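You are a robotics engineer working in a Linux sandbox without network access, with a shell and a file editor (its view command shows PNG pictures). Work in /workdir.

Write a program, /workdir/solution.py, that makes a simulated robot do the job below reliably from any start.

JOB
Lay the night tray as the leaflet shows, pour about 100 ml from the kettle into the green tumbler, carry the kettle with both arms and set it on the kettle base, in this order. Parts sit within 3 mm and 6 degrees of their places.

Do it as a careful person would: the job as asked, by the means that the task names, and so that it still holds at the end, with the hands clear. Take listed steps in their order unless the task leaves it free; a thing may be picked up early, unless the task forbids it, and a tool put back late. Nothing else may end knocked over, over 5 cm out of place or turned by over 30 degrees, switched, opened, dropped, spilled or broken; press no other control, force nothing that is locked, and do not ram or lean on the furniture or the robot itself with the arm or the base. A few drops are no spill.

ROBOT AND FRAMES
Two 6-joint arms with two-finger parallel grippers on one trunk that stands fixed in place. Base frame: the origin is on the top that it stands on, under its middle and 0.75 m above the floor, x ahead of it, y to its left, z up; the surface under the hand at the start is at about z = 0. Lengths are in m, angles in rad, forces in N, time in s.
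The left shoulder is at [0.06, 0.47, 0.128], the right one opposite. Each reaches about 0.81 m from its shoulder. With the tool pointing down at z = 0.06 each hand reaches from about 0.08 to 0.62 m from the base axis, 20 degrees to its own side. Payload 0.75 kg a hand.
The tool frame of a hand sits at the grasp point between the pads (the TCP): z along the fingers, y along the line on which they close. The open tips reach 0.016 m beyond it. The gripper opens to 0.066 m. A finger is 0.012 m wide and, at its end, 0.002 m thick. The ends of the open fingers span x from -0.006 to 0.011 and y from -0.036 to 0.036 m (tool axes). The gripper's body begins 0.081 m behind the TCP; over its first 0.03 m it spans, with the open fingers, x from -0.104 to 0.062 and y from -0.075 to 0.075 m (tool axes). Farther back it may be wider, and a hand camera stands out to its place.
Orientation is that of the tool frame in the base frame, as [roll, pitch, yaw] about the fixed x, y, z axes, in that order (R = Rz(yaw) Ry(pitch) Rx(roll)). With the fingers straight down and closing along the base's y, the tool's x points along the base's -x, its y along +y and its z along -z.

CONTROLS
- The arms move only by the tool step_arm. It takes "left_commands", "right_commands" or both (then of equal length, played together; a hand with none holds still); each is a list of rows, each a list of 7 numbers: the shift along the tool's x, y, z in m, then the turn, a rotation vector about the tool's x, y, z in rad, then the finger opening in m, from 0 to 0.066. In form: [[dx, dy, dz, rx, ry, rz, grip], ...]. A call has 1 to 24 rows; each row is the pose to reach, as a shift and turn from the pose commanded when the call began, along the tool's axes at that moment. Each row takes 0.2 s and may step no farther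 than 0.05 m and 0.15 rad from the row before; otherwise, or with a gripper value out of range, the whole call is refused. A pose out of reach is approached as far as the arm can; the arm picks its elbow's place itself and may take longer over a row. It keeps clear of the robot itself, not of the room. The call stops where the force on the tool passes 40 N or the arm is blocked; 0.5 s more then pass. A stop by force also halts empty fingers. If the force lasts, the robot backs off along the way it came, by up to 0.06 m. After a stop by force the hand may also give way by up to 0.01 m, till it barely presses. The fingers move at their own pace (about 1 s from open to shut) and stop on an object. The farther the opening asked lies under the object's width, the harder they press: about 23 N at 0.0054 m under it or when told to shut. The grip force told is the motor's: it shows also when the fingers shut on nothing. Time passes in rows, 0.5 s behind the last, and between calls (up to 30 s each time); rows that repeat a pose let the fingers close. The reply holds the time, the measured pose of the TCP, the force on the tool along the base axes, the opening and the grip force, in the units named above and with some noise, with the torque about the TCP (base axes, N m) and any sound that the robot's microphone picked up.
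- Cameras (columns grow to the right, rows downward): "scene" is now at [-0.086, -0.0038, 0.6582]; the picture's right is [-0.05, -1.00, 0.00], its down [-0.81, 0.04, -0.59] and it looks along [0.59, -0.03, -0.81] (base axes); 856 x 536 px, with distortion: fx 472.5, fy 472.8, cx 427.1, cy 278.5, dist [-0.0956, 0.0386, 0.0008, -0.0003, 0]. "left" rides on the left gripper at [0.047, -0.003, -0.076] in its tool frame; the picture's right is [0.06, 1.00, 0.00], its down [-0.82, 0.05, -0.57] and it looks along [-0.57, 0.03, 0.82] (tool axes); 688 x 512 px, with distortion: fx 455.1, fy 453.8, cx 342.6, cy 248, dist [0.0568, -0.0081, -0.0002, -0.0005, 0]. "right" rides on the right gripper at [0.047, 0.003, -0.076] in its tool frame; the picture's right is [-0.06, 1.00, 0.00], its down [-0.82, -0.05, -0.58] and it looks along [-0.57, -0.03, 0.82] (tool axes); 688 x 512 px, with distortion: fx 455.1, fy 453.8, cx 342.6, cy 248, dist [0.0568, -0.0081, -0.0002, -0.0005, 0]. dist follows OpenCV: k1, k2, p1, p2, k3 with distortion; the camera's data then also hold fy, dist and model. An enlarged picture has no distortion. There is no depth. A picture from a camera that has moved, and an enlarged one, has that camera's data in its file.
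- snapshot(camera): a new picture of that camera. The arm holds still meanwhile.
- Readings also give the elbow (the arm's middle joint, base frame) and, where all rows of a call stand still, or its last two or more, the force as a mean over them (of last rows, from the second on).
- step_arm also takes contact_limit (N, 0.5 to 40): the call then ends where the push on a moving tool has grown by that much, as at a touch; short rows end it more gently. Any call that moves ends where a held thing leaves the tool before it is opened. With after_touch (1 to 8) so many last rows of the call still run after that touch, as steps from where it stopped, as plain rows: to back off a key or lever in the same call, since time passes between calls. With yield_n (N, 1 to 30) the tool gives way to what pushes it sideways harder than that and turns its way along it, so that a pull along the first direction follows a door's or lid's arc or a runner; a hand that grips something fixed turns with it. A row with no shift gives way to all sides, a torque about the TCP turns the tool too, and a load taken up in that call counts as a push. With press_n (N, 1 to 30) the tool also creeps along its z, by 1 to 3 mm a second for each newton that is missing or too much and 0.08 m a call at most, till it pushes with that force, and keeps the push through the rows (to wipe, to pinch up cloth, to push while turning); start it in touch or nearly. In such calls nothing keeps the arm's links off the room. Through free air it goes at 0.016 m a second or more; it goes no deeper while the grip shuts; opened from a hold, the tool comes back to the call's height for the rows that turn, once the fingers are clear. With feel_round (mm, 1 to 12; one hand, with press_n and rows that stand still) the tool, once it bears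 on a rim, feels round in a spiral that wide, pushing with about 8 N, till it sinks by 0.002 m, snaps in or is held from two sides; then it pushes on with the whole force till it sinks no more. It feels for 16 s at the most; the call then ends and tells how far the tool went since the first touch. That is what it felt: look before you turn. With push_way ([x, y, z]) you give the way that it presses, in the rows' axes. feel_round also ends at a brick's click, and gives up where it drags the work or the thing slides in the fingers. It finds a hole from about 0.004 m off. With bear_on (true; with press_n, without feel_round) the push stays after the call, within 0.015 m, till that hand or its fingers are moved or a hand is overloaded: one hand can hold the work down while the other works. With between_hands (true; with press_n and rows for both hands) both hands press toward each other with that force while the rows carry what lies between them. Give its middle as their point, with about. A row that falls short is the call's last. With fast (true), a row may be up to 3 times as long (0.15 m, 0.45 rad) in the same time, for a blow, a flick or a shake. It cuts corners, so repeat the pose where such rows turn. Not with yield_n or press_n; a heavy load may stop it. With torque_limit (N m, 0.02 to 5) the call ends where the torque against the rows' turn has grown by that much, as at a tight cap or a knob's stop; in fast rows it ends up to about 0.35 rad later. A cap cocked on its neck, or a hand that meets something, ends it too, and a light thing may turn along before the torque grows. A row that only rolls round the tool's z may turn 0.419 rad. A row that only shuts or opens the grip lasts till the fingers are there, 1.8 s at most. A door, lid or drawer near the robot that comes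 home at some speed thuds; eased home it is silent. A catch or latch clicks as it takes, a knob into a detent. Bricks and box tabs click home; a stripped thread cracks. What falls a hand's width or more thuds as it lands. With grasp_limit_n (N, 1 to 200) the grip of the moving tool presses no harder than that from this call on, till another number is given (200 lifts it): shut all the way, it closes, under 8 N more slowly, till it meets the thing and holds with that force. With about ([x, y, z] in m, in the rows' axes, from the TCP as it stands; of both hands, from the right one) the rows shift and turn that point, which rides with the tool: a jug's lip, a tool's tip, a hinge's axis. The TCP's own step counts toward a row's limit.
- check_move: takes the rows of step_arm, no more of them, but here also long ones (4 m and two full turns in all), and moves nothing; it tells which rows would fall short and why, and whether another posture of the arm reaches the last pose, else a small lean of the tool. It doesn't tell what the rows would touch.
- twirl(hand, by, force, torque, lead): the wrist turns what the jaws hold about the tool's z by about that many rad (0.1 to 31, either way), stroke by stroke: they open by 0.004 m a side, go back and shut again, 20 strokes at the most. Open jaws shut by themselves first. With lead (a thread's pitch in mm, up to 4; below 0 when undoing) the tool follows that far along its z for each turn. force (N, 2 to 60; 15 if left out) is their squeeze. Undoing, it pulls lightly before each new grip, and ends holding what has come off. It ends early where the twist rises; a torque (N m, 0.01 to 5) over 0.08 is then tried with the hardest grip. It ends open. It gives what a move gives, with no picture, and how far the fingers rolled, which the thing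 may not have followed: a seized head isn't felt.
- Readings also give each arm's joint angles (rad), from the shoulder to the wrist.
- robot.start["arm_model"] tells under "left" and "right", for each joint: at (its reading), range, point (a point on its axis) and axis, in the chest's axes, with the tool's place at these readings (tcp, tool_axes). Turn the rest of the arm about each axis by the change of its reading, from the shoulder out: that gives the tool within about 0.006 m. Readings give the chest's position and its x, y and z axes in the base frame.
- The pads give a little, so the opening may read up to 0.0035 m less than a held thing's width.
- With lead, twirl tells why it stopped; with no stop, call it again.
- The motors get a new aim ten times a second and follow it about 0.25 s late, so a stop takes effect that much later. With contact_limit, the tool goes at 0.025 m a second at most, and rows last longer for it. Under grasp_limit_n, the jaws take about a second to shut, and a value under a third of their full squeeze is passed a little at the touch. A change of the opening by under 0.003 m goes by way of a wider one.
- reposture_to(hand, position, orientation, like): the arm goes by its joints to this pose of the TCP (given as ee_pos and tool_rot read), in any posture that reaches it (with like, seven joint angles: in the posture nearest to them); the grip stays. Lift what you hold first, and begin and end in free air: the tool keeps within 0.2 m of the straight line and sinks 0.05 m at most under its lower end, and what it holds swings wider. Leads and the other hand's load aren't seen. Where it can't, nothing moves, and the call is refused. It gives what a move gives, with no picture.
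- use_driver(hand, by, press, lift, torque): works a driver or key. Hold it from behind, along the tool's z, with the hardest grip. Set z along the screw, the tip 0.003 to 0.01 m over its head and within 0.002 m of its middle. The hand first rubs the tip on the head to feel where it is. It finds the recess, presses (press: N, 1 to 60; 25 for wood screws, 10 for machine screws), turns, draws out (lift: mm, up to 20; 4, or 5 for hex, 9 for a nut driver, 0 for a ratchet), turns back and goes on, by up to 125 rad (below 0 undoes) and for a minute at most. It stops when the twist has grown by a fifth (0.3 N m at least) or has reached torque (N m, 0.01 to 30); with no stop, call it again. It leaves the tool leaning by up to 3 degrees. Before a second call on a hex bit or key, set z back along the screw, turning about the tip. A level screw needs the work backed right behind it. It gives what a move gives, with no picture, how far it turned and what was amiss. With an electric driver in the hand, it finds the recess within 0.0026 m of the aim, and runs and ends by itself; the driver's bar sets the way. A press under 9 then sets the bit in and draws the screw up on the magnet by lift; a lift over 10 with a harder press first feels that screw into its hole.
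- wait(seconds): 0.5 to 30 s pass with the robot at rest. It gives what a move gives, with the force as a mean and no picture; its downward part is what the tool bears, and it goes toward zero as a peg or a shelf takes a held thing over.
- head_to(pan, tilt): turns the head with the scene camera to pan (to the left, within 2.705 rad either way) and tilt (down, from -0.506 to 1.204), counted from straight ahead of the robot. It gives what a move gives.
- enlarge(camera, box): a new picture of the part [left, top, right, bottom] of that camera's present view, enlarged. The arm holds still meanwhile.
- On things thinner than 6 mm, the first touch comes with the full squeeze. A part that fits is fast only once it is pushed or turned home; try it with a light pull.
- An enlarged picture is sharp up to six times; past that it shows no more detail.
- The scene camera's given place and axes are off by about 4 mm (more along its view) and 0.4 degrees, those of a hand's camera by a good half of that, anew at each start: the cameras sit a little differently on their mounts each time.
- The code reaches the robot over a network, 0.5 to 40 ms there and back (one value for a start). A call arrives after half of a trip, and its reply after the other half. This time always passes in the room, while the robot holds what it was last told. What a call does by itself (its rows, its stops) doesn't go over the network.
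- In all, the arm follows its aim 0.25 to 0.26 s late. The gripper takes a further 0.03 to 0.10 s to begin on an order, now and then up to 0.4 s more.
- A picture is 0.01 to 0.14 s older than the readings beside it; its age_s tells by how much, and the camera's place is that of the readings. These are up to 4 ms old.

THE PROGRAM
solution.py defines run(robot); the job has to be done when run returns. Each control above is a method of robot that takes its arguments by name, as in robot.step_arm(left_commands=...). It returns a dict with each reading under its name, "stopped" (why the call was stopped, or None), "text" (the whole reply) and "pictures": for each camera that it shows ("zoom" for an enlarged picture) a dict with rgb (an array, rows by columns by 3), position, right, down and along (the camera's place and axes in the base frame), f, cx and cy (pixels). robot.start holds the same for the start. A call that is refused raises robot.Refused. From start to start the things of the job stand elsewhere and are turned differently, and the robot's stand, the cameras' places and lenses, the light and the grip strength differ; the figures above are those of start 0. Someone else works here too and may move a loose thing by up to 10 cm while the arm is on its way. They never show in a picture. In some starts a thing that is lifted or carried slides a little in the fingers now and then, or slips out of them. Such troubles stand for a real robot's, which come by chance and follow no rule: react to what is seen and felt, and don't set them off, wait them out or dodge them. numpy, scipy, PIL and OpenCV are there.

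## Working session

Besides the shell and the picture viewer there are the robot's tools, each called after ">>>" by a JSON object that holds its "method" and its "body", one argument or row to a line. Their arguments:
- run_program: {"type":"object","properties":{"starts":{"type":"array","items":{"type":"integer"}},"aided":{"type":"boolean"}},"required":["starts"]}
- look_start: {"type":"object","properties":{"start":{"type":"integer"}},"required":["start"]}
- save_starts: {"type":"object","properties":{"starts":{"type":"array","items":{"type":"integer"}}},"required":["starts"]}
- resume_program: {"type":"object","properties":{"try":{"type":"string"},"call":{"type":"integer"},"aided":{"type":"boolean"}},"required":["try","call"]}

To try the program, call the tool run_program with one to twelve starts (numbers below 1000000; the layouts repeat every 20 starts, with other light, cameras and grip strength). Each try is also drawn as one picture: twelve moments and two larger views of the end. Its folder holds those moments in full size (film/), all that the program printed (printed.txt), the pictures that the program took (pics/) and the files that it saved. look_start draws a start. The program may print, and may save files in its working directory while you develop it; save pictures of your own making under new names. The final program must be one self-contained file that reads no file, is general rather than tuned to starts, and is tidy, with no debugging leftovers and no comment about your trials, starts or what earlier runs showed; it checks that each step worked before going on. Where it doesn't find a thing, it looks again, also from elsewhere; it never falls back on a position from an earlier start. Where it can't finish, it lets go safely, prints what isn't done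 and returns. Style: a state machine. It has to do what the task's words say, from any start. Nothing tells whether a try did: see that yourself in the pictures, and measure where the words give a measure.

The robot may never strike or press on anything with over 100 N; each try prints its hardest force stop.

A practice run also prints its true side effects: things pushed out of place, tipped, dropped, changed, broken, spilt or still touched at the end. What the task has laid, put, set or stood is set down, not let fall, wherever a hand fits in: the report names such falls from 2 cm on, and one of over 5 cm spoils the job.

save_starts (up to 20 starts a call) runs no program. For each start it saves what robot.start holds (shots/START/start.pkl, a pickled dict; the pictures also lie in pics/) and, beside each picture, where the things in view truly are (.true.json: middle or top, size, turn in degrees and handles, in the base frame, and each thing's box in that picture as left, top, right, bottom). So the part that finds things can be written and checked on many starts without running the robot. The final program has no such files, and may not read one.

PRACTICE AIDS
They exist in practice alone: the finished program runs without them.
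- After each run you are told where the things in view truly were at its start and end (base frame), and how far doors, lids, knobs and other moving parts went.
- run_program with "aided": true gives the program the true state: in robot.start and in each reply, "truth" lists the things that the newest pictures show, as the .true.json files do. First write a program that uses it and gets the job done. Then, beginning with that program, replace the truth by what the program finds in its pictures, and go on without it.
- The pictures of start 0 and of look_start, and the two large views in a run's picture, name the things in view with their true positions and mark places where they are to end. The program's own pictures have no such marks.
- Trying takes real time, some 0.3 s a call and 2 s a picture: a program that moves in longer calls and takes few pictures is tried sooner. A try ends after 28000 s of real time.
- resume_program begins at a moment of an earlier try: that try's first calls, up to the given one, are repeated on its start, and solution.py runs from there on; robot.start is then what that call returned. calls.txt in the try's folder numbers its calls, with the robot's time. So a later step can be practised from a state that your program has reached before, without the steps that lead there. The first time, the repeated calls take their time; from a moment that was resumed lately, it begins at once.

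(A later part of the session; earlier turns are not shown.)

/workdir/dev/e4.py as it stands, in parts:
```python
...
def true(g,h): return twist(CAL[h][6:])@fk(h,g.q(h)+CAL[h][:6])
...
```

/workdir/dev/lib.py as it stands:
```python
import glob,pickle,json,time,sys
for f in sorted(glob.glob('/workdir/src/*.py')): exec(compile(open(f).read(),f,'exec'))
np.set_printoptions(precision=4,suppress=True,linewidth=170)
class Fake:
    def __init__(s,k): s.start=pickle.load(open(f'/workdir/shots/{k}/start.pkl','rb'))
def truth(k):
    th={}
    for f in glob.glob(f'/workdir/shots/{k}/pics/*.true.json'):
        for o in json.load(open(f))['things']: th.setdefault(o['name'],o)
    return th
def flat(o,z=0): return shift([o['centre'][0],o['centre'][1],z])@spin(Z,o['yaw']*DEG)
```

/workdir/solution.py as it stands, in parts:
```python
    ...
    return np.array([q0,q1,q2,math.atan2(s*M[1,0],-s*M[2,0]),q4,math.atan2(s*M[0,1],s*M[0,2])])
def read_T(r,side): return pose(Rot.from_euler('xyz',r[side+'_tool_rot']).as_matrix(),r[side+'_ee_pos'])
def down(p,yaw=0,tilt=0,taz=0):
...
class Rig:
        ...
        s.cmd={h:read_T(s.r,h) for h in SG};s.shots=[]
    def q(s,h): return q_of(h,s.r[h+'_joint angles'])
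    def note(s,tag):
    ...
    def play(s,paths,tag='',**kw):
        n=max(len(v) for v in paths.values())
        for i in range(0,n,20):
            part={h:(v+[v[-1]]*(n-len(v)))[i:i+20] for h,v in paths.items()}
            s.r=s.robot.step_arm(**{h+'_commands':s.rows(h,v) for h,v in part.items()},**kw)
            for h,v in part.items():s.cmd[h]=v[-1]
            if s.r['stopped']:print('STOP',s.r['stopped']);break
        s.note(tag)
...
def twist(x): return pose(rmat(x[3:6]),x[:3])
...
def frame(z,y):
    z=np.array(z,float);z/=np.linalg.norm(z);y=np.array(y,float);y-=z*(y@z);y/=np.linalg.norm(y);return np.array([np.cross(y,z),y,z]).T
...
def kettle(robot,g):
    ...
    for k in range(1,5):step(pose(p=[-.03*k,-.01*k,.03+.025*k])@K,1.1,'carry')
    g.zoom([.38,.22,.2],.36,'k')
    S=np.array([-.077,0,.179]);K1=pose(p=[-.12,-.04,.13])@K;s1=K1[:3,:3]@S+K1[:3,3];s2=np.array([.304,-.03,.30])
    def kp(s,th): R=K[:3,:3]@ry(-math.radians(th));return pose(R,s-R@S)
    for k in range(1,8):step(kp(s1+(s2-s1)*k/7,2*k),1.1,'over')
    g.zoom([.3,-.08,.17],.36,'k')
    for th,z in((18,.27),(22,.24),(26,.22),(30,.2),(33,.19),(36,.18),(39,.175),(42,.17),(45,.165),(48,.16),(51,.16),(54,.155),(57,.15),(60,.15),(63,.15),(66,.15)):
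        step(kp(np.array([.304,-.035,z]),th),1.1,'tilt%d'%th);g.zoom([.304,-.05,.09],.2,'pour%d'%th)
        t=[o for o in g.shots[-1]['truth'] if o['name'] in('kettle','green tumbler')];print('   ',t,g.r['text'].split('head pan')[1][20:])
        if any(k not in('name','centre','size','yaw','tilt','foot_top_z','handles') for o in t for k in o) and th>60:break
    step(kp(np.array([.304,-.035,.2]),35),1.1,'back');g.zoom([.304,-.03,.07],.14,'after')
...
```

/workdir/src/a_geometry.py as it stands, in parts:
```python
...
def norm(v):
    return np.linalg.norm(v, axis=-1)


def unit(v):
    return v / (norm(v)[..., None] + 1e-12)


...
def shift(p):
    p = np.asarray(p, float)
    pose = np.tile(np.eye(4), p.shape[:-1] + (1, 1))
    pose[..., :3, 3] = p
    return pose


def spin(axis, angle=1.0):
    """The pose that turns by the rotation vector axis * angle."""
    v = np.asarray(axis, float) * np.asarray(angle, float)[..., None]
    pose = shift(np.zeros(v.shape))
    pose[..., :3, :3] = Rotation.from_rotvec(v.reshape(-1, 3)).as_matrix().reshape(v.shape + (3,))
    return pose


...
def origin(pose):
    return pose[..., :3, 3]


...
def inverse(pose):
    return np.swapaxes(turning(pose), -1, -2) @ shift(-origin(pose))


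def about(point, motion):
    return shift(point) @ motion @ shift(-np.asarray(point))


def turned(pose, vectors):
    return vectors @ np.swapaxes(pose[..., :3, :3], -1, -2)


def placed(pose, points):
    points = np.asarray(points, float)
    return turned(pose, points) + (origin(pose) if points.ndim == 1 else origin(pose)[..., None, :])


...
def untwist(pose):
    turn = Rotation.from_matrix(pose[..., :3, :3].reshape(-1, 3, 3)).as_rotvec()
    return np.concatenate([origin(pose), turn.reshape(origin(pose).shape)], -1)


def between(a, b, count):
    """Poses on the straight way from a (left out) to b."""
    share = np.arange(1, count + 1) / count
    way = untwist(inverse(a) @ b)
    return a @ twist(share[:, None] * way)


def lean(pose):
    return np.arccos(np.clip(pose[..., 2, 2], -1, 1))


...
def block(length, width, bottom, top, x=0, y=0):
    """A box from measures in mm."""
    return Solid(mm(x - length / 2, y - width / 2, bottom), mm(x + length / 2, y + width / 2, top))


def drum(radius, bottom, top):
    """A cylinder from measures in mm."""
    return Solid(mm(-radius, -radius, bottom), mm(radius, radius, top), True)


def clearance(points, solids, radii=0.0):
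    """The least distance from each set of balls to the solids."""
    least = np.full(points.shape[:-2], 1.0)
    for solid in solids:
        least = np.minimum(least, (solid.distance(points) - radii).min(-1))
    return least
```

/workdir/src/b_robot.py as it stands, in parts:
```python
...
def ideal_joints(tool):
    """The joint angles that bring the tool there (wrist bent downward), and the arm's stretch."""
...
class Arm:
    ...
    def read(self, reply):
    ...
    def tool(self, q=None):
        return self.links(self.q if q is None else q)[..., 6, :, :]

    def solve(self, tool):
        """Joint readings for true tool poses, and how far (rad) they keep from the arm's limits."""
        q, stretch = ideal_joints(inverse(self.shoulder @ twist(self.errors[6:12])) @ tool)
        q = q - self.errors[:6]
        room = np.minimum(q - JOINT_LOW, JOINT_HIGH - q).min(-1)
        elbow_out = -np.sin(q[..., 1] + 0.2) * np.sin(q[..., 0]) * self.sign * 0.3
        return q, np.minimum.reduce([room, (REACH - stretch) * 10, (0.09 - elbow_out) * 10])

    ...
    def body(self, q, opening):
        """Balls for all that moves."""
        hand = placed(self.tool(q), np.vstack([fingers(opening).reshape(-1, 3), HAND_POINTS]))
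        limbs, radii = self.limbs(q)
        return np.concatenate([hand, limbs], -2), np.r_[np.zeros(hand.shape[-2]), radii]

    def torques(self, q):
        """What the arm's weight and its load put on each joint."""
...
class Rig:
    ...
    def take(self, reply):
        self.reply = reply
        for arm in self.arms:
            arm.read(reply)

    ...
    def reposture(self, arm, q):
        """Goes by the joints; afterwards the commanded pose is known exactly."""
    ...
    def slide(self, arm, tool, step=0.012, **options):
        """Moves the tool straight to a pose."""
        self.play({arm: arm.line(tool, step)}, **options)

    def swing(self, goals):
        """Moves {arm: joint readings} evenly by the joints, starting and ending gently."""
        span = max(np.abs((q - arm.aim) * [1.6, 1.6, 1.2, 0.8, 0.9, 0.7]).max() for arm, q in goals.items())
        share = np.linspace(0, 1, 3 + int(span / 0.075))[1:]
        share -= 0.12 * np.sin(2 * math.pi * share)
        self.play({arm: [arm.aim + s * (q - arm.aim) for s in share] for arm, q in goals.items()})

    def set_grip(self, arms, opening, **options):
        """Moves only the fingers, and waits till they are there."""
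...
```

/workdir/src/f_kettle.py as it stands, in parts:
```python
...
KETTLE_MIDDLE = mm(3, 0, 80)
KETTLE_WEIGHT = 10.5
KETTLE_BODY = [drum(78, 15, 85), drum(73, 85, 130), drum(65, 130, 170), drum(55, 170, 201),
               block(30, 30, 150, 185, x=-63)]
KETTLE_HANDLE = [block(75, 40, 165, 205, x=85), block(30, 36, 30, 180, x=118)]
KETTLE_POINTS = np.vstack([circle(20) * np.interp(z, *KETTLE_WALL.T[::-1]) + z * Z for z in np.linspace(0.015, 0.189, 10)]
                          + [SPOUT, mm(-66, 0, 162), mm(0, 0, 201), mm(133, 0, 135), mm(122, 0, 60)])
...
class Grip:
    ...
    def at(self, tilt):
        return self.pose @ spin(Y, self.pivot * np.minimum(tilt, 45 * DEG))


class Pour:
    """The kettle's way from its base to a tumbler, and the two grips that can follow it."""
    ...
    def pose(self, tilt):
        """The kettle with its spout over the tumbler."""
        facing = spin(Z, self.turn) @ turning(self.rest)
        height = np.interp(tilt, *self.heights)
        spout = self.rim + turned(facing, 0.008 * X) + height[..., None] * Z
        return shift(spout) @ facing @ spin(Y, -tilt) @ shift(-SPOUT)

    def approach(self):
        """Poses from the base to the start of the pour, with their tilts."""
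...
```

```bash
cd /workdir; cat > dev/dbg.py <<'E'

import pickle, time
np.set_printoptions(precision=2,suppress=True,linewidth=170)
CAL9={'left':np.array([-19.7462,-10.2792,-5.0712,31.9687,-31.3286,14.9452,-6.1302,0.8242,-1.8008,7.5895,11.0268,2.7228])*1e-3,
'right':np.array([-13.9323,-12.4464,-2.2104,53.6334,-0.8883,-16.8066,-0.0581,-3.1291,0.1254,-0.8275,8.4856,-0.3543])*1e-3}
def load_cal(rig):
    for a in rig.arms:
        c=CAL9[a.side];a.errors[:6]=c[:6];a.errors[6:12]=untwist(inverse(a.shoulder)@twist(c[6:])@a.shoulder)
class Log:
    def __init__(s,rig): s.rig=rig;s.log=[];s.shots=[];s.scene=None
    def note(s,tag,**kw):
        s.log.append(dict(tag=tag,r={k:v for k,v in s.rig.reply.items() if k!='pictures'},arms={a.side:dict(q=a.q.copy(),aim=a.aim.copy(),told=a.told.copy(),way=a.way.copy(),trim=a.trim.copy(),load=a.load.copy(),tq=a.torques(a.q)) for a in s.rig.arms},**kw))
    def snap(s,cam,tag='',box=None):
        r=s.rig.robot.snapshot(camera=cam) if box is None else s.rig.robot.enlarge(camera=cam,box=box)
        p=r['pictures'][cam if box is None else 'zoom']
        s.shots.append(dict(tag=tag,cam=cam,pic=p,r={k:v for k,v in s.rig.reply.items() if k!='pictures'},truth=r.get('truth')));return p
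    def zoom(s,P,size,tag='',aspect=1.6):
        p=s.scene;d=np.array(P)-p['position'];z=d@p['along'];x,y=d@p['right']/z,d@p['down']/z
        k=1+p['dist'][0]*(x*x+y*y)+p['dist'][1]*(x*x+y*y)**2
        u,v=p['f']*x*k+p['cx'],p['f']*y*k+p['cy'];w=p['f']*size/z/2
        return s.snap('scene',tag,[max(0,int(u-w*aspect)),max(0,int(v-w)),min(856,int(u+w*aspect)),min(536,int(v+w))])
    def thing(s,n): return [o for o in s.shots[-1]['truth'] if o['name']==n]
    def save(s): pickle.dump(dict(log=s.log,shots=s.shots),open('data.pkl','wb'))
def err(arm,T): return np.r_[origin(arm.tool())-origin(T),untwist(arm.tool()@inverse(T))[3:]]*1e3
def settle(rig,g,arm,T,n=3,back=.012,tag='settle'):
    for i in range(n):
        if i: rig.slide(arm,shift(back*Z)@T)
        rig.slide(arm,T,.006);print(tag,i,err(arm,T));g.note(tag);arm.trim+=arm.solve(T)[0]-arm.q
def park(arm): return arm.solve(frame(np.array([.26,-.42*arm.sign,.33]),-Z,Y))[0]
E
cat > dev/e5.py <<'E'

def run(robot):
    rig=Rig(robot);g=Log(rig);load_cal(rig)
    try:
        for a in rig.arms: rig.reposture(a,park(a))
        rig.take(robot.head_to(pan=0,tilt=.95));g.scene=g.snap('scene','all')
        tray=shift([.26,.16,0])@spin(Z,-90*DEG);a=rig.left
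        def transfer(name,P,G,Q,width,low,half):
            T=P@G;print(name,a.solve(T),a.solve(Q@G))
            up=shift(.07*Z) if name!='camomile tin' else shift(.07*Z)@shift(-.02*T[:3,2])
            rig.swing({a:a.solve(up@T)[0]});print('swing',err(a,up@T));g.note('swing')
            settle(rig,g,a,shift(.04*Z)@T,2);g.snap('left','hover')
            rig.slide(a,T,.008);print('down',err(a,T));g.note('down');g.snap('left','around')
            rig.set_grip([a],0);print('grip',a.width,a.squeeze,err(a,T));g.snap('left','held');G=inverse(P)@a.tool()
            rig.slide(a,shift(.01*Z)@T,.005);print('up10',err(a,shift(.01*Z)@T));g.note('up')
            rig.slide(a,up@T);print('up',err(a,up@T));g.note('up');g.snap('left','lifted');print(g.thing(name))
            d=turned(Q,unit(low));edge=placed(Q,low)
            tip=about(edge,spin(np.cross(Z,d),7*DEG))@Q
            rig.swing({a:a.solve(shift(.07*Z)@Q@G)[0]});print('swing',err(a,shift(.07*Z)@Q@G))
            A=shift(.016*Z-.003*d)@tip@G
            settle(rig,g,a,A,4);g.snap('left','over');g.zoom(origin(Q)+.03*Z,.14,'over')
            for tag,B in(('dip',shift(.0075*Z-.003*d)@tip@G),('side',shift(.0075*Z+.001*d)@tip@G),('right',shift(.004*Z+.0005*d)@Q@G),('seat',shift(-.002*Z)@Q@G)):
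                rig.slide(a,B,.003);print(tag,err(a,B),rig.reply['left_contact_force']);g.note(tag);g.zoom(origin(Q)+.03*Z,.14,tag)
            g.snap('left','seat');print(g.thing(name),g.thing('bamboo night tray'))
            rig.slide(a,Q@G,.003);rig.set_grip([a],OPEN);rig.slide(a,shift(.07*Z)@Q@G);print('away',err(a,shift(.07*Z)@Q@G));g.zoom(origin(Q)+.03*Z,.14,'done');print(g.thing(name),g.thing('bamboo night tray'))
        P=shift([.464,.047,0])@spin(Z,31*DEG)
        G=frame(.044*Z,turned(spin(X,-25*DEG),-Z),X)
        if a.solve(P@G)[1]<0 or abs(a.solve(P@G)[0][5])>1.6:G=G@spin(Z,math.pi)
        transfer('camomile tin',P,G,shift(placed(tray,mm(8,24,5))),.045,mm(22.5,-22.5,0),0)
        P=shift([.304,-.026,.008])@spin(Z,-60*DEG);G=frame(.088*Z,turned(spin(Y,-15*DEG),-Z),Y)
        transfer('green tumbler',P,G,shift(placed(tray,mm(-75,0,5)))@spin(Z,-50*DEG),.056,mm(26.5,0,0),0)
        rig.swing({a:park(a)});g.snap('scene','all')
    finally: g.save()
E
cat src/*.py dev/dbg.py dev/e5.py > solution.py
cat > /tmp/a.py <<'E'
exec(open('/workdir/dev/lib.py').read());exec(open('/workdir/dev/dbg.py').read())
rig=Rig(Fake(9));load_cal(rig);a=rig.left;tray=shift([.26,.16,0])@spin(Z,-90*DEG)
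P=shift([.464,.047,0])@spin(Z,31*DEG);G=frame(.044*Z,turned(spin(X,-25*DEG),-Z),X)
for G in(G,G@spin(Z,math.pi)):
    T=P@G;print(T[:3,2],a.solve(T),a.solve(shift(.07*Z-.02*T[:3,2])@T),a.solve(shift(placed(tray,mm(8,24,5)))@G))
P=shift([.304,-.026,.008])@spin(Z,-60*DEG);G=frame(.088*Z,turned(spin(Y,-15*DEG),-Z),Y);T=P@G
print(T[:3,2],a.solve(T),a.solve(shift(.07*Z)@T),a.solve(shift(placed(tray,mm(-75,0,5)))@spin(Z,-50*DEG)@G))
E
python /tmp/a.py
```

```text
[ 0.22 -0.36 -0.91] (array([-0.75,  0.64,  1.3 , -0.19,  0.82,  0.34]), np.float64(0.539888188263058)) (array([-0.74,  0.52,  1.2 , -0.16,  1.03,  0.3 ]), np.float64(0.6206236215992711)) (array([-0.78,  0.12,  2.14, -0.55,  0.66,  1.15]), np.float64(0.442963653635175))
[ 0.22 -0.36 -0.91] (array([-0.75,  0.64,  1.3 , -0.19,  0.82, -2.8 ]), np.float64(0.04677448574977161)) (array([-0.74,  0.52,  1.2 , -0.16,  1.03, -2.84]), np.float64(0.011685028873644754)) (array([-0.78,  0.12,  2.14, -0.55,  0.66, -1.99]), np.float64(0.442963653635175))
[ 0.13 -0.22 -0.97] (array([-1.09,  0.56,  1.22, -0.01,  1.13, -0.09]), np.float64(0.6188977803767756)) (array([-1.1 ,  0.53,  1.04, -0.01,  1.35, -0.08]), np.float64(0.402270603848518)) (array([-0.83, -0.2 ,  2.29, -0.04,  0.82,  0.01]), np.float64(0.4597661597959748))
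```

>>> {"method": "run_program", "body": {
  "starts": [9],
  "aided": true
}}

```text
start 9: the program crashed; ended at 27 s after 20 calls; force stops 1, the hardest at 48 N; side effects: nt tin is still touched; kettle lid is still touched; picture: runs/008_start9/film.png
truly, at the start (base frame, m): bamboo night tray middle [0.26, 0.16, 0.008], turned -90.0 degrees; green tumbler middle [0.304, -0.026, 0.063], turned -169.0 degrees; camomile tin middle [0.464, 0.047, 0.031], turned 31.0 degrees; mini honey jar middle [0.157, 0.08, 0.023], turned 143.0 degrees; card holder middle [0.225, -0.22, 0.023], turned -90.0 degrees; good night card middle [0.305, -0.22, 0.038], turned -90.0 degrees; kettle middle [0.482, 0.258, 0.108], turned -93.0 degrees; kettle base middle [0.483, 0.285, 0.012], turned -93.0 degrees; kettle switch middle [0.478, 0.184, 0.197], turned to 0.0 degrees (shut 0.0, open 14.0); kettle lid middle [0.484, 0.286, 0.192], turned to -0.0 degrees (shut 0.0, open 80.0); mug middle [0.26, -0.445, 0.043], turned -125.0 degrees; lid middle [0.535, -0.62, 0.21], turned -80.0 degrees; mug middle [0.3, -0.585, 0.043], turned -140.0 degrees; sugar pot middle [0.425, -0.545, 0.021], turned -90.0 degrees; still water bottle middle [0.535, -0.62, 0.107], turned -80.0 degrees; teaspoon middle [0.2, -0.645, 0.007], turned 94.0 degrees
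truly, at the end (base frame, m): bamboo night tray middle [0.254, 0.162, 0.008], turned -88.0 degrees; green tumbler middle [0.304, -0.026, 0.063], turned -169.0 degrees; camomile tin middle [0.282, 0.131, 0.093], turned -7.0 degrees; mini honey jar middle [0.157, 0.08, 0.023], turned 143.0 degrees; card holder middle [0.225, -0.22, 0.023], turned -90.0 degrees; good night card middle [0.305, -0.22, 0.038], turned -90.0 degrees; kettle middle [0.385, 0.206, 0.102], turned -71.0 degrees; kettle switch middle [0.398, 0.13, 0.188], turned to 0.0 degrees (shut 0.0, open 14.0); kettle lid middle [0.366, 0.227, 0.186], turned to -0.0 degrees (shut 0.0, open 80.0); mug middle [0.26, -0.445, 0.043], turned -125.0 degrees; night board middle [0.265, -0.135, 0.011], turned -90.0 degrees; kettle cord middle [0.592, 0.156, 0.004]; mug middle [0.3, -0.585, 0.043], turned -140.0 degrees; glass middle [0.405, 0.444, 0.05], turned -70.0 degrees; lid middle [0.535, -0.62, 0.21], turned -80.0 degrees; sugar pot middle [0.425, -0.545, 0.021], turned -90.0 degrees
truly, parts that move: kettle switch turns from 0 (shut) to 14 (open) degrees: 0 at the start, 0 to 0 on the way, 0 at the end; kettle lid turns from 0 (shut) to 80 (open) degrees: -0 at the start, -0 to -0 on the way, -0 at the end; spray trigger turns from 0 (shut) to 20 (open) degrees: -0 at the start, -0 to -0 on the way, -0 at the end; hair dryer switch slides from 0 (shut) to 12 (open) mm: -0 at the start, -0 to -0 on the way, -0 at the end
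camomile tin (array([-0.75,  0.64,  1.3 , -0.19,  0.82,  0.34]), np.float64(0.539888188263058)) (array([-0.78,  0.12,  2.14, -0.55,  0.66,  1.15]), np.float64(0.442963653635175))
swing [ 0.93  1.23  1.48 -2.46 -2.95  5.96]
settle 0 [ 1.93  0.61  2.88 -3.91 -4.64  4.07]
settle 1 [-0.2  -1.73  1.08  1.16 -3.4  -2.05]
down [-2.98 -0.83 -0.93  1.99  2.95 -7.  ]
grip 0.0428 31.6 [-2.13 -0.95 -1.79 -4.12 -0.82 -1.39]
up10 [-3.71  0.43 -7.48  4.31  8.69 -6.18]
up [-2.58 -0.06 -8.18  2.52 12.07 -4.57]
[{'name': 'camomile tin', 'centre': [0.458, 0.054, 0.113], 'size': [0.045, 0.045, 0.062], 'yaw': 31.0, 'tilt': 1, 'foot_top_z': [0.082, 0.144]}]
swing [  0.16  -5.65  10.55 -28.23 -37.95 -32.63]
settle 0 [  -1.06  -18.46   39.05  -96.34 -115.12 -115.38]
Traceback (most recent call last):
  File "solution.py", line 551, in run
    transfer('camomile tin',P,G,shift(placed(tray,mm(8,24,5))),.045,mm(22.5,-22.5,0),0)
    ~~~~~~~~^^^^^^^^^^^^^^^^^^^^^^^^^^^^^^^^^^^^^^^^^^^^^^^^^^^^^^^^^^^^^^^^^^^^^^^^^^^
  File "solution.py", line 543, in transfer
    settle(rig,g,a,A,4);g.snap('left','over');g.zoom(origin(Q)+.03*Z,.14,'over')
    ~~~~~~^^^^^^^^^^^^^
  File "solution.py", line 520, in settle
    if i: rig.slide(arm,shift(back*Z)@T)
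          ~~~~~~~~~^^^^^^^^^^^^^^^^^^^^^
  File "solution.py", line 377, in slide
    self.play({arm: arm.line(tool, step)}, **options)
    ~~~~~~~~~^^^^^^^^^^^^^^^^^^^^^^^^^^^^^^^^^^^^^^^^
  File "solution.py", line 373, in play
    raise Trouble(self.reply["stopped"])
<run_path>.Trouble: stopped in row 2 (left hand): the force on the tool passed its limit at 48 N (the readings are from after the stop); the commanded pose is now the measured one
```

View /workdir/runs/008_start9/film.png

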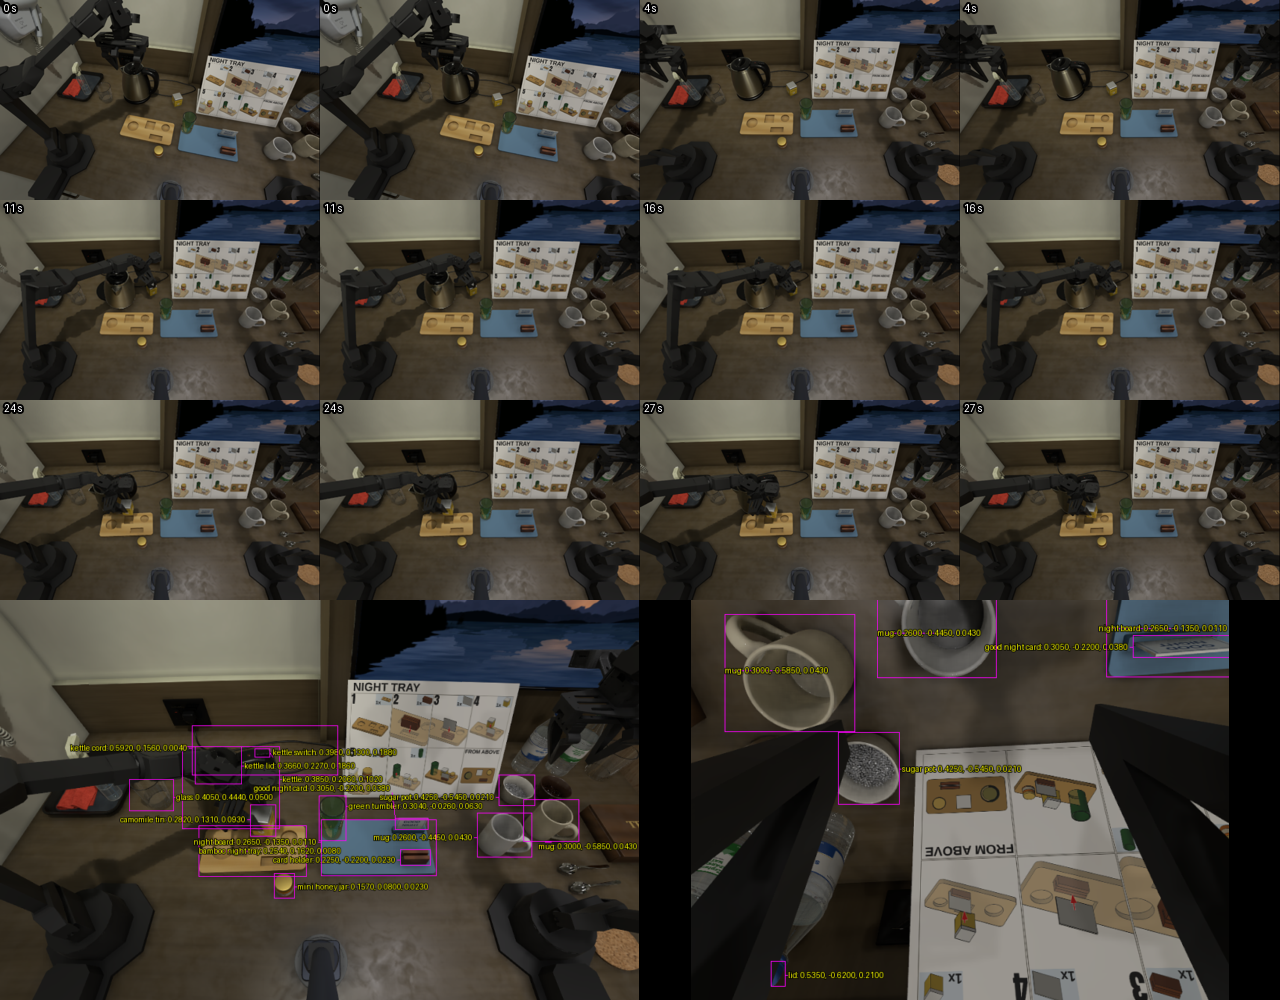

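```bash
cd /workdir; cat > /tmp/a.py <<'E'
exec(open('/workdir/dev/lib.py').read())
sys.path.insert(0,'/workdir');from mont import montage
ims=[]
for k in range(20):
    S=Fake(k).start;rgb=S['pictures']['scene']['rgb'];th={o['name']:o for o in json.load(open(f'shots/{k}/pics/000_scene.true.json'))['things']}
    for n in('camomile tin','mini honey jar','card holder','green tumbler','good night card'):
        if n not in th: ims.append(np.zeros((100,100,3),np.uint8));continue
        l,t,r,b=th[n]['box'];c=((l+r)/2,(t+b)/2);w=max(r-l,b-t)+16
        ims.append(cv2.resize(cv2.getRectSubPix(rgb,(w,w),c),(100,100),interpolation=cv2.INTER_CUBIC)[:,:,::-1])
A=np.array(ims).reshape(20,5,100,100,3)
im=np.vstack([np.hstack(list(A[h*10:h*10+10,j])) for h in(0,1) for j in range(5)])
cv2.imwrite('v/a.png',cv2.resize(im,None,fx=1.5,fy=1.5))
D=pickle.load(open('runs/007_start9/data.pkl','rb'))
for s in D['shots'][:4]:print({k:(np.round(v,4).tolist() if not isinstance(v,str) else v) for k,v in s['pic'].items() if k!='rgb'})
E
python /tmp/a.py
```

```text
{'position': [-0.0836, -0.0001, 0.6611], 'right': [-0.0005, -1.0, 0.0], 'down': [-0.7828, 0.0004, -0.6223], 'along': [0.6223, -0.0003, -0.7828], 'f': 406.1, 'cx': 427.1, 'cy': 278.5, 'fy': 406.4, 'dist': [-0.0956, 0.0386, 0.0008, -0.0003, 0.0], 'model': 'radial', 'age_s': 0.035}
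{'position': [0.4833, 0.2863, 0.2445], 'right': [0.9972, 0.0222, -0.0711], 'down': [0.0691, -0.6317, 0.7721], 'along': [-0.0278, -0.7749, -0.6315], 'f': 455.1, 'cx': 342.6, 'cy': 248.0, 'fy': 453.8, 'dist': [0.0568, -0.0081, -0.0002, -0.0005, 0.0], 'model': 'radial', 'age_s': 0.045}
{'position': [0.4295, 0.1207, 0.1525], 'right': [0.8733, -0.4816, 0.073], 'down': [-0.304, -0.6561, -0.6907], 'along': [0.3805, 0.5811, -0.7194], 'f': 455.1, 'cx': 342.6, 'cy': 248.0, 'fy': 453.8, 'dist': [0.0568, -0.0081, -0.0002, -0.0005, 0.0], 'model': 'radial', 'age_s': 0.018}
{'position': [-0.0836, -0.0001, 0.6611], 'right': [-0.0006, -1.0, 0.0], 'down': [-0.7828, 0.0004, -0.6223], 'along': [0.6223, -0.0004, -0.7828], 'f': 1168.8, 'cx': 785.9, 'cy': 469.2, 'age_s': 0.021}
```

View /workdir/v/a.png

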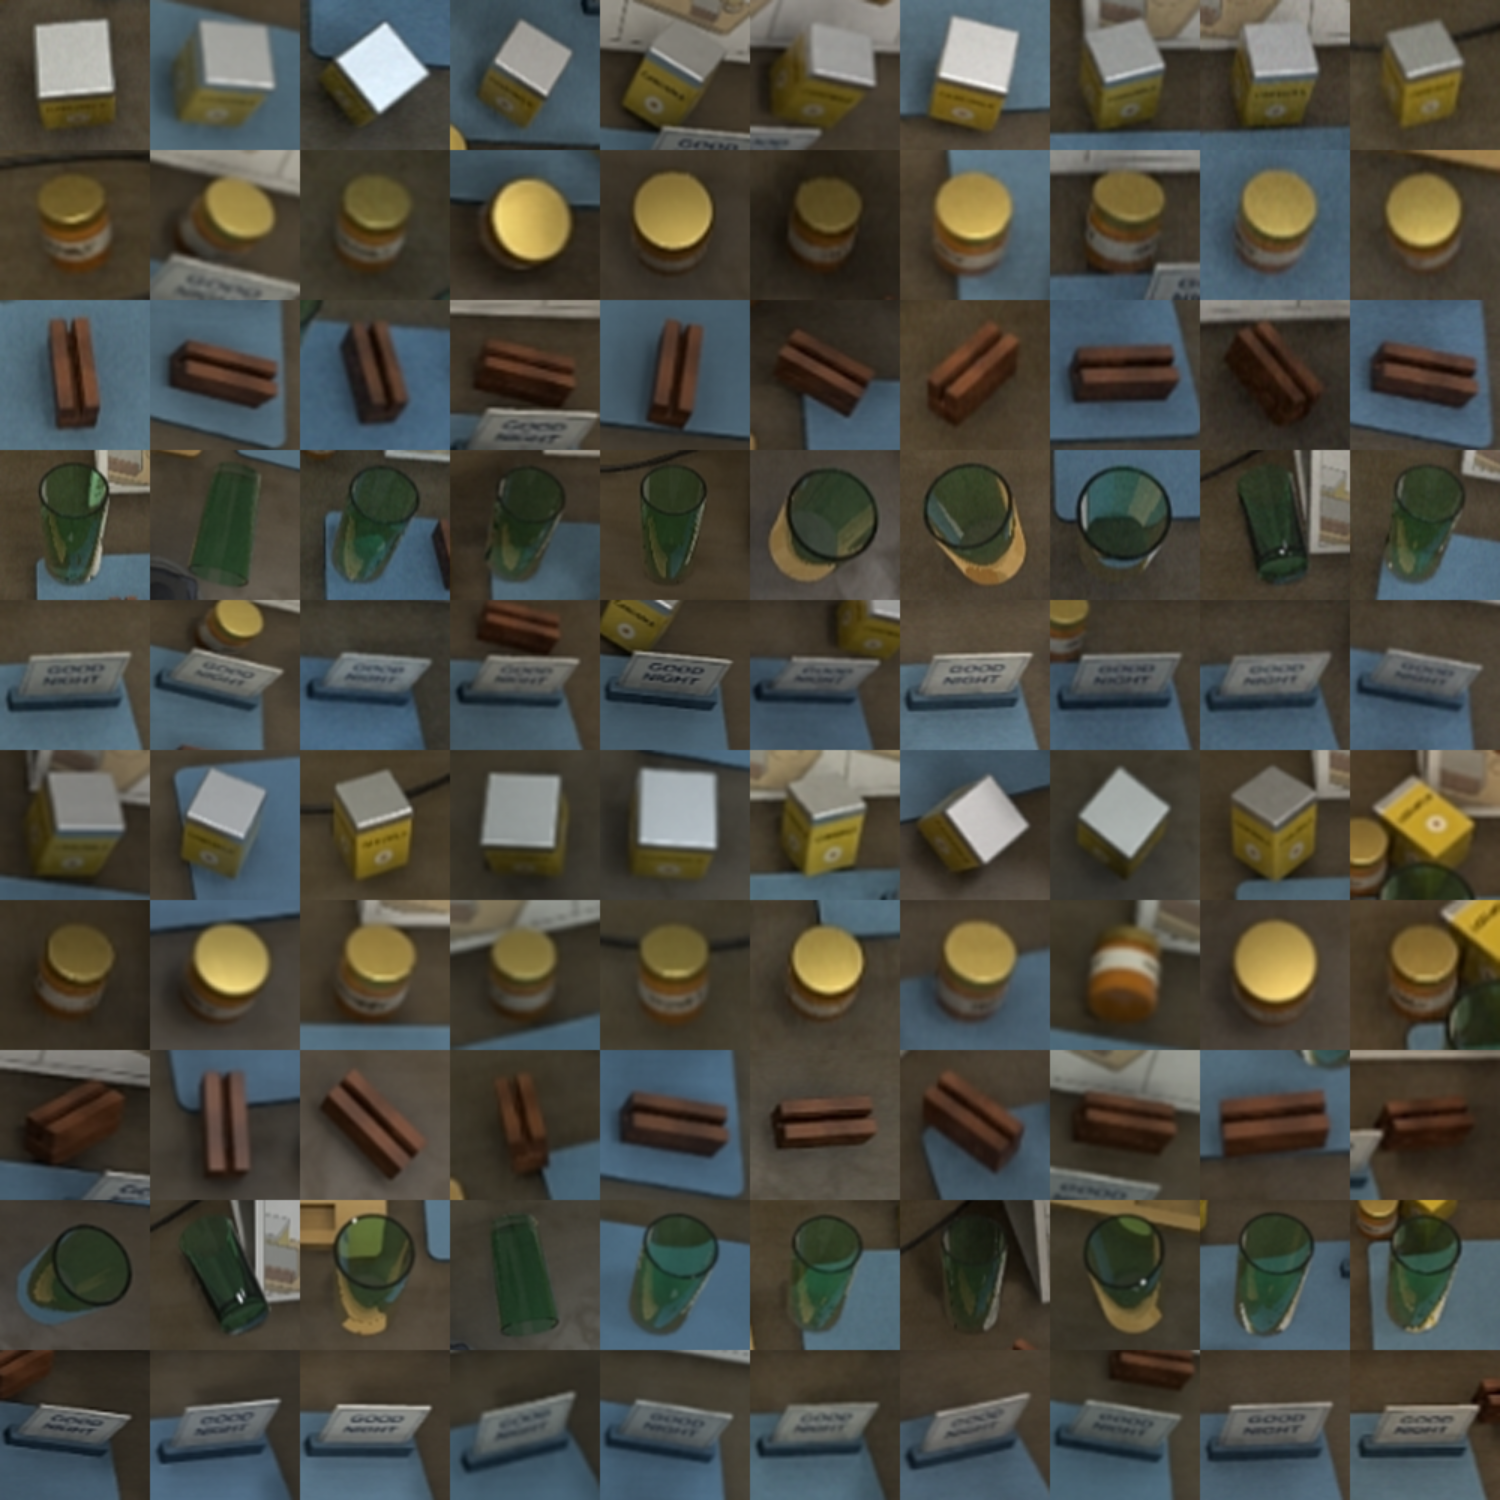

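```bash
cd /workdir; cat >> src/f_kettle.py <<'E'

class Carrier:
    """Moves the kettle with both hands, and keeps the soft arms from sagging under it."""

    def __init__(self, rig, grips):
        self.rig, self.grips = rig, grips
        self.points = np.array([origin(grips[arm].pose) for arm in rig.arms])
        self.offsets = np.zeros((2, 3))
        self.kettle = self.tilt = None
        self.share = 0.0

    def postures(self, kettle, tilt, share):
        """Joint readings for both arms; also sets the load each one bears."""
        upper, lower = placed(kettle, self.points)
        span, weight = lower - upper, -share * KETTLE_WEIGHT * Z
        on_lower = np.cross(np.cross(placed(kettle, KETTLE_MIDDLE) - upper, weight), span) / (span @ span)
        on_lower += 0.5 * (weight @ span) / (span @ span) * span
        self.rig.left.load, self.rig.right.load = weight - on_lower, on_lower
        return [arm.solve(shift(offset) @ kettle @ self.grips[arm].at(tilt))[0]
                for arm, offset in zip(self.rig.arms, self.offsets)]

    def move(self, kettle, tilt, share=1.0, step=0.01, gain=0.6):
        """Goes to a pose, bearing this share of the weight, and learns from where the hands come to rest."""
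        travel = norm(placed(kettle, KETTLE_POINTS) - placed(self.kettle, KETTLE_POINTS)).max()
        count = 1 + int(travel / step)
        middle = shift(KETTLE_MIDDLE)
        poses = between(self.kettle @ middle, kettle @ middle, count) @ inverse(middle)
        postures = [self.postures(pose, t, share) for pose, t in zip(poses, np.linspace(self.tilt, tilt, count + 1)[1:])]
        self.rig.play(dict(zip(self.rig.arms, zip(*postures))))
        self.kettle, self.tilt, self.share = kettle, tilt, share
        misses = self.misses()
        self.offsets += gain * misses
        return norm(misses).max()

    def misses(self):
        """How far each hand is from its place, without the part that only stretches the handle."""
        wanted = placed(self.kettle, self.points)
        misses = wanted - [origin(arm.tool()) for arm in self.rig.arms]
        along = unit(wanted[1] - wanted[0])
        return misses - np.outer([-0.5, 0.5], along * ((misses[1] - misses[0]) @ along))

    def felt(self):
        """The kettle's pose as the hands tell it."""
        wanted = placed(self.kettle, self.points)
        hands = wanted - self.misses()
        swing = np.cross(unit(wanted[1] - wanted[0]), unit(hands[1] - hands[0]))
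        return shift(hands.mean(0)) @ spin(swing) @ shift(-wanted.mean(0)) @ self.kettle

E
cat > dev/e5.py <<'E'

K9=shift([.4835,.285,0])@spin(Z,-93*DEG);TR9=shift([.26,.16,0])@spin(Z,-90*DEG)
L9=shift([.512,-.275,0])@spin(Z,-math.pi/2)
SOL9=[block(250,120,0,15).at(TR9),block(45,45,0,62).at(shift([.464,.047,0])@spin(Z,31*DEG)),drum(20,0,45).at(shift([.157,.08,0])),
      block(420,60,0,282,0,30).at(L9@shift(mm(0,-96,0))@spin(X,-20*DEG)),drum(40,0,100).at(shift([.405,.444,0]))]
KS9=[s.at(K9) for s in KETTLE_BODY+KETTLE_HANDLE]
def safe(rig,goals,sol):
    for a,q in goals.items():
        p,r=a.body(a.aim+np.linspace(0,1,30)[:,None]*(q-a.aim),a.grip);c=clearance(p,sol,r).min();print('gap',a.side,round(c,3))
        assert c>.005
    rig.swing(goals)
def run(robot):
    rig=Rig(robot);g=Log(rig);load_cal(rig)
    try:
        for a in rig.arms: rig.reposture(a,park(a))
        rig.take(robot.head_to(pan=0,tilt=.95));g.scene=g.snap('scene','all')
        tray=TR9;a=rig.left
        def transfer(name,P,G,Q,low):
            T=P@G;up=shift(.08*Z)
            safe(rig,{a:a.solve(up@T)[0]},SOL9+KS9);print('swing',err(a,up@T));g.note('swing')
            settle(rig,g,a,T@shift(-.06*Z),2);g.snap('left','hover')
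            rig.slide(a,T,.008);print('down',err(a,T));g.note('down');g.snap('left','around')
            rig.set_grip([a],0);print('grip',a.width,a.squeeze,err(a,T));g.snap('left','held');G=inverse(P)@a.tool();print(g.thing(name))
            rig.slide(a,shift(.01*Z)@T,.005);print('up10',err(a,shift(.01*Z)@T));g.note('up')
            rig.slide(a,up@T);print('up',err(a,up@T));g.note('up');g.snap('left','lifted');print(g.thing(name))
            d=turned(Q,unit(low));edge=placed(Q,low)
            tip=about(edge,spin(np.cross(Z,d),7*DEG))@Q
            safe(rig,{a:a.solve(shift(.07*Z)@Q@G)[0]},SOL9+KS9);print('swing',err(a,shift(.07*Z)@Q@G))
            A=shift(.016*Z-.003*d)@tip@G
            settle(rig,g,a,A,4);g.snap('left','over');g.zoom(origin(Q)+.05*Z,.16,'over')
            for tag,B in(('dip',shift(.0075*Z-.003*d)@tip@G),('side',shift(.0075*Z+.001*d)@tip@G),('right',shift(.004*Z+.0005*d)@Q@G),('seat',shift(-.002*Z)@Q@G)):
                rig.slide(a,B,.003);print(tag,err(a,B),rig.reply['left_contact_force']);g.note(tag);g.zoom(origin(Q)+.05*Z,.16,tag)
            g.snap('left','seat');print(g.thing(name),g.thing('bamboo night tray'))
            rig.slide(a,Q@G,.003);rig.set_grip([a],OPEN);rig.slide(a,Q@G@shift(-.07*Z));print('away',err(a,Q@G@shift(-.07*Z)));g.zoom(origin(Q)+.05*Z,.16,'done');print(g.thing(name),g.thing('bamboo night tray'))
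        P=shift([.304,-.026,.008])@spin(Z,-75*DEG);G=frame(.088*Z,turned(spin(Y,-8*DEG),-Z),Y)
        transfer('green tumbler',P,G,shift(placed(tray,mm(-75,0,5)))@spin(Z,-80*DEG),mm(26.5,0,0))
        rig.slide(a,shift(.06*Z)@a.tool())
        safe(rig,{a:park(a)},SOL9+KS9);g.snap('scene','all')
        for a in rig.arms: rig.reposture(a,park(a))
        kettle(robot,rig,g)
    finally: g.save()
def kettle(robot,rig,g):
    rim=placed(TR9,mm(-75,0,115));sol=SOL9+[drum(29,-110,0).at(shift(rim))]
    p=Pour(rig,K9,rim,sol);print(p.turn/DEG,p.heights[1]*1e3)
    for a in rig.arms:
        T=K9@p.grips[a].at(0);B=T@shift(-.05*Z);q=a.solve(B)[0]
        safe(rig,{a:a.solve(shift([-.03,0,.05] if a.side=='left' else [-.06,-.02,.12])@B)[0]},sol+KS9)
        safe(rig,{a:q},sol+KS9);settle(rig,g,a,B,1);settle(rig,g,a,T,1)
    rig.set_grip(rig.arms,0);print([(a.width,a.squeeze) for a in rig.arms])
    c=Carrier(rig,p.grips);c.kettle,c.tilt=K9,0.;c.points=np.array([placed(inverse(K9),origin(a.tool())) for a in rig.arms])
    for a,pt in zip(rig.arms,c.points):p.grips[a].pose[:3,3]=pt
    def step(T,t,tag,share=1.,**kw):
        c.move(T,t,share,**kw);F=c.felt();g.note(tag,want=T,felt=F)
        print(tag,'t%.1f'%rig.reply['clock'],'tilt %.1f felt %.1f'%(t/DEG,lean(F)/DEG),'miss',(c.misses()*1e3).round(0).ravel(),'off',(c.offsets*1e3).round(0).ravel(),rig.reply['text'].split('head pan')[1][25:].replace('\n',' '))
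    for z,s in((.002,.4),(.006,.8),(.012,1),(.02,1)):step(shift(z*Z)@K9,0.,'lift',s,gain=.4)
    poses,tilts=p.approach()
    for T,t in list(zip(poses,tilts))[1::2]:step(T,t,'carry')
    g.zoom([.3,.17,.2],.4,'k');print(g.thing('kettle'))
    first=None
    for th in np.arange(22,73,2.):
        step(p.pose(np.array(th*DEG)),th*DEG,'tilt');g.zoom(rim-[0,0,.02],.22,'t%d'%th,1)
        t=g.thing('green tumbler');print('      ',[(k['tilt'],k['yaw']) for k in g.thing('kettle')],t if th==22 or t!=last else '');last=t
        im=cv2.GaussianBlur(g.shots[-1]['pic']['rgb'],(0,0),2).astype(float)
        if 'sound' in rig.reply['text'] or 'hear' in rig.reply['text'] or any(k not in('name','centre','size','yaw','tilt','foot_top_z','box') for o in t for k in o):
            first=first or th
        if first and th>=first+2:break
    for k in range(6):rig.wait(1);g.zoom(rim-[0,0,.02],.22,'w',1);print(g.thing('green tumbler'),rig.reply['text'].split('head pan')[1][25:])
    for t in (th-10,30,20):step(p.pose(np.array(t*DEG)),t*DEG,'back')
    g.zoom(rim-[0,0,.055],.14,'after',1)
    for T,t in list(zip(poses,tilts))[::-2]:step(T,t,'home')
    for z,s in((.015,1),(.015,1),(.006,1),(0,.8),(-.002,.3),(0,0)):step(shift(z*Z)@K9,0.,'down',s,gain=.6*(z>.005))
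    rig.set_grip(rig.arms,OPEN)
    for a in rig.arms:a.load*=0;rig.slide(a,a.tool()@shift(-.05*Z))
    g.zoom([.4,.22,.1],.4,'k');print(g.thing('kettle'))
E
cat src/*.py dev/dbg.py dev/e5.py > solution.py
cat > dev/dry.py <<'E'
# kinematic stand-in for the robot: checks a program's moves without physics
class Dry:
    class Refused(Exception):pass
    def __init__(s,k):
        s.start=pickle.load(open(f'/workdir/shots/{k}/start.pkl','rb'));s.r=dict(s.start,stopped=None,text='head pan'+' '*30);s.arms={h:Arm(h) for h in('left','right')}
        for a in s.arms.values():a.read(s.r)
    def put(s,h,T):
        a=s.arms[h];a.reading=T;q=ideal_joints(inverse(a.shoulder)@T)[0]
        s.r=dict(s.r);s.r[h+'_ee_pos']=origin(T);s.r[h+'_tool_rot']=Rotation.from_matrix(T[:3,:3]).as_euler('xyz');s.r[h+'_joint angles']=np.insert(q*[a.sign,1,1,a.sign,1,a.sign],2,0)
    def reposture_to(s,hand,position,orientation,like): s.put(hand,shift(position)@spin(Rotation.from_euler('xyz',orientation).as_rotvec()));return s.r
    def step_arm(s,**kw):
        for h in s.arms:
            if h+'_commands' in kw:
                R=np.array(kw[h+'_commands']);assert len(R)<=24;d=np.diff(np.vstack([np.zeros(7),R]),axis=0);assert norm(d[:,:3]).max()<.05 and norm(d[:,3:6]).max()<.15,d
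                s.put(h,s.arms[h].reading@twist(R[-1,:6]))
        return s.r
    def wait(s,seconds):return s.r
    def head_to(s,pan,tilt):return s.r
    def snapshot(s,camera):return dict(pictures=s.start['pictures'],truth=[])
    def enlarge(s,camera,box):return dict(pictures={'zoom':s.start['pictures']['scene']},truth=[])
E
cd /tmp; python - <<'E' | cut -c1-200 | grep -v '^tilt\|^   \|^home\|^\[\]'
exec(open('/workdir/solution.py').read());exec(open('/workdir/dev/dry.py').read())
run(Dry(9))
E
```

```text
gap left 0.074
swing [  0.11  -2.4    8.89 -22.52  -9.8   -2.32]
settle 0 [ -0.22   0.5   24.87 -44.75 -21.46  -0.31]
settle 1 [-0. -0. -0.  0.  0.  0.]
down [ -1.64   0.89 -19.69  31.57  16.24  -1.91]
grip 0.066 0.1 [ -1.64   0.89 -19.69  31.57  16.24  -1.91]
up10 [-0.04 -1.92  3.79 -7.1  -3.63 -1.71]
up [  0.14  -2.55 -16.49  25.22  13.2    0.04]
gap left 0.094
swing [ 0.01 -0.04 -6.76 15.97 15.81  0.39]
settle 0 [ -1.5    1.86 -13.22  35.31  26.58  -0.88]
settle 1 [-0.  0. -0.  0.  0.  0.]
settle 2 [-0. -0.  0.  0.  0.  0.]
settle 3 [0. 0. 0. 0. 0. 0.]
dip [-0.01  0.01  0.    0.    0.   -0.  ] [-0.2, 0.3, -1.4]
side [ 1.65 -1.95  2.44 -4.8  -4.05  0.03] [-0.2, 0.3, -1.4]
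right [  0.9   -0.94   6.69 -18.22 -13.62   1.53] [-0.2, 0.3, -1.4]
seat [ 0.15 -0.17 -0.12 -2.33  1.35  1.55] [-0.2, 0.3, -1.4]
away [  1.82  -1.37   9.11 -20.61 -18.84   1.88]
gap left 0.114
29.999999999999996 [75. 70. 65. 60. 50. 45. 35. 30. 25. 25. 25. 25. 25. 25.]
gap left 0.067
gap left 0.021
settle 0 [ 0.03  1.01  2.62 -2.86 -4.83 -0.22]
settle 0 [ -1.93   1.13  16.67 -17.23 -29.05  -0.03]
gap right 0.056
gap right 0.023
settle 0 [  2.43   1.65  14.01  21.99 -13.16  -5.03]
settle 0 [-0.81  0.68  1.12  0.69 -2.19  0.82]
[(0.066, 0.1), (0.066, 0.1)]
lift t0.0 tilt 0.0 felt 3.1 miss [  1.  -1. -19.   5.   3. -22.] off [ 0. -1. -8.  2.  1. -9.]      
lift t0.0 tilt 0.0 felt 9.2 miss [ 4.  9. -0.  8. -7.  8.] off [ 2.  3. -8.  5. -2. -6.]      
lift t0.0 tilt 0.0 felt 5.0 miss [-1. -1. -5.  4.  7. -9.] off [  2.   3. -10.   7.   1.  -9.]      
lift t0.0 tilt 0.0 felt 5.7 miss [-0.  6. 10.  3. -3. 15.] off [ 2.  5. -6.  8. -0. -3.]      
carry t0.0 tilt 0.0 felt 5.4 miss [ -1.  -3.  -7.   2.   6. -12.] off [  2.   3. -10.   9.   4. -10.]      
carry t0.0 tilt 3.4 felt 2.4 miss [  6.   3. -10.   2.  -2.  -7.] off [  5.   5. -16.  10.   2. -15.]      
carry t0.0 tilt 6.7 felt 8.0 miss [ 2. -1.  2.  1.  1.  0.] off [  6.   5. -15.  11.   3. -15.]      
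carry t0.0 tilt 10.1 felt 11.5 miss [ 0. -2.  3. -0.  1.  1.] off [  6.   4. -14.  11.   3. -14.]      
carry t0.0 tilt 13.4 felt 14.8 miss [-1. -2.  3. -1.  1.  1.] off [  6.   3. -12.  10.   4. -13.]      
carry t0.0 tilt 16.7 felt 18.1 miss [-2. -2.  3. -2.  0.  1.] off [  4.   1. -11.   9.   4. -13.]      
carry t0.0 tilt 20.0 felt 21.2 miss [-2. -1.  2. -2.  0.  0.] off [  3.   1.  -9.   8.   4. -13.]      
back t0.0 tilt 62.0 felt 70.1 miss [ -3.   4.  -2.   3.   7. -18.] off [ -2.  -1.   7.   0.   9. -21.]      
back t0.0 tilt 30.0 felt 22.3 miss [-0.  5. -5.  3. -2.  7.] off [ -2.   2.   4.   2.   8. -17.]      
back t0.0 tilt 20.0 felt 6.8 miss [-2.  7.  2.  5. -9. 21.] off [-3.  6.  5.  5.  2. -4.]      
down t0.0 tilt 0.0 felt 5.4 miss [  5.   4. -10.   1.  -5.  -5.] off [ 4. 11. -0. 12. -8.  1.]      
down t0.0 tilt 0.0 felt 11.1 miss [ -2.  -8.  -4.  -2.  12. -14.] off [ 3.  7. -3. 11. -1. -7.]      
down t0.0 tilt 0.0 felt 8.9 miss [ 4.  7. -5.  1. -8.  3.] off [ 6. 11. -6. 11. -6. -6.]      
down t0.0 tilt 0.0 felt 7.1 miss [ -1.  -6. -10.  -4.   6. -16.] off [ 6. 11. -6. 11. -6. -6.]      
down t0.0 tilt 0.0 felt 4.8 miss [-4. -5.  9. -9.  3.  5.] off [ 6. 11. -6. 11. -6. -6.]      
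down t0.0 tilt 0.0 felt 14.3 miss [ -7. -15.  -5. -13.  10. -18.] off [ 6. 11. -6. 11. -6. -6.]      
```

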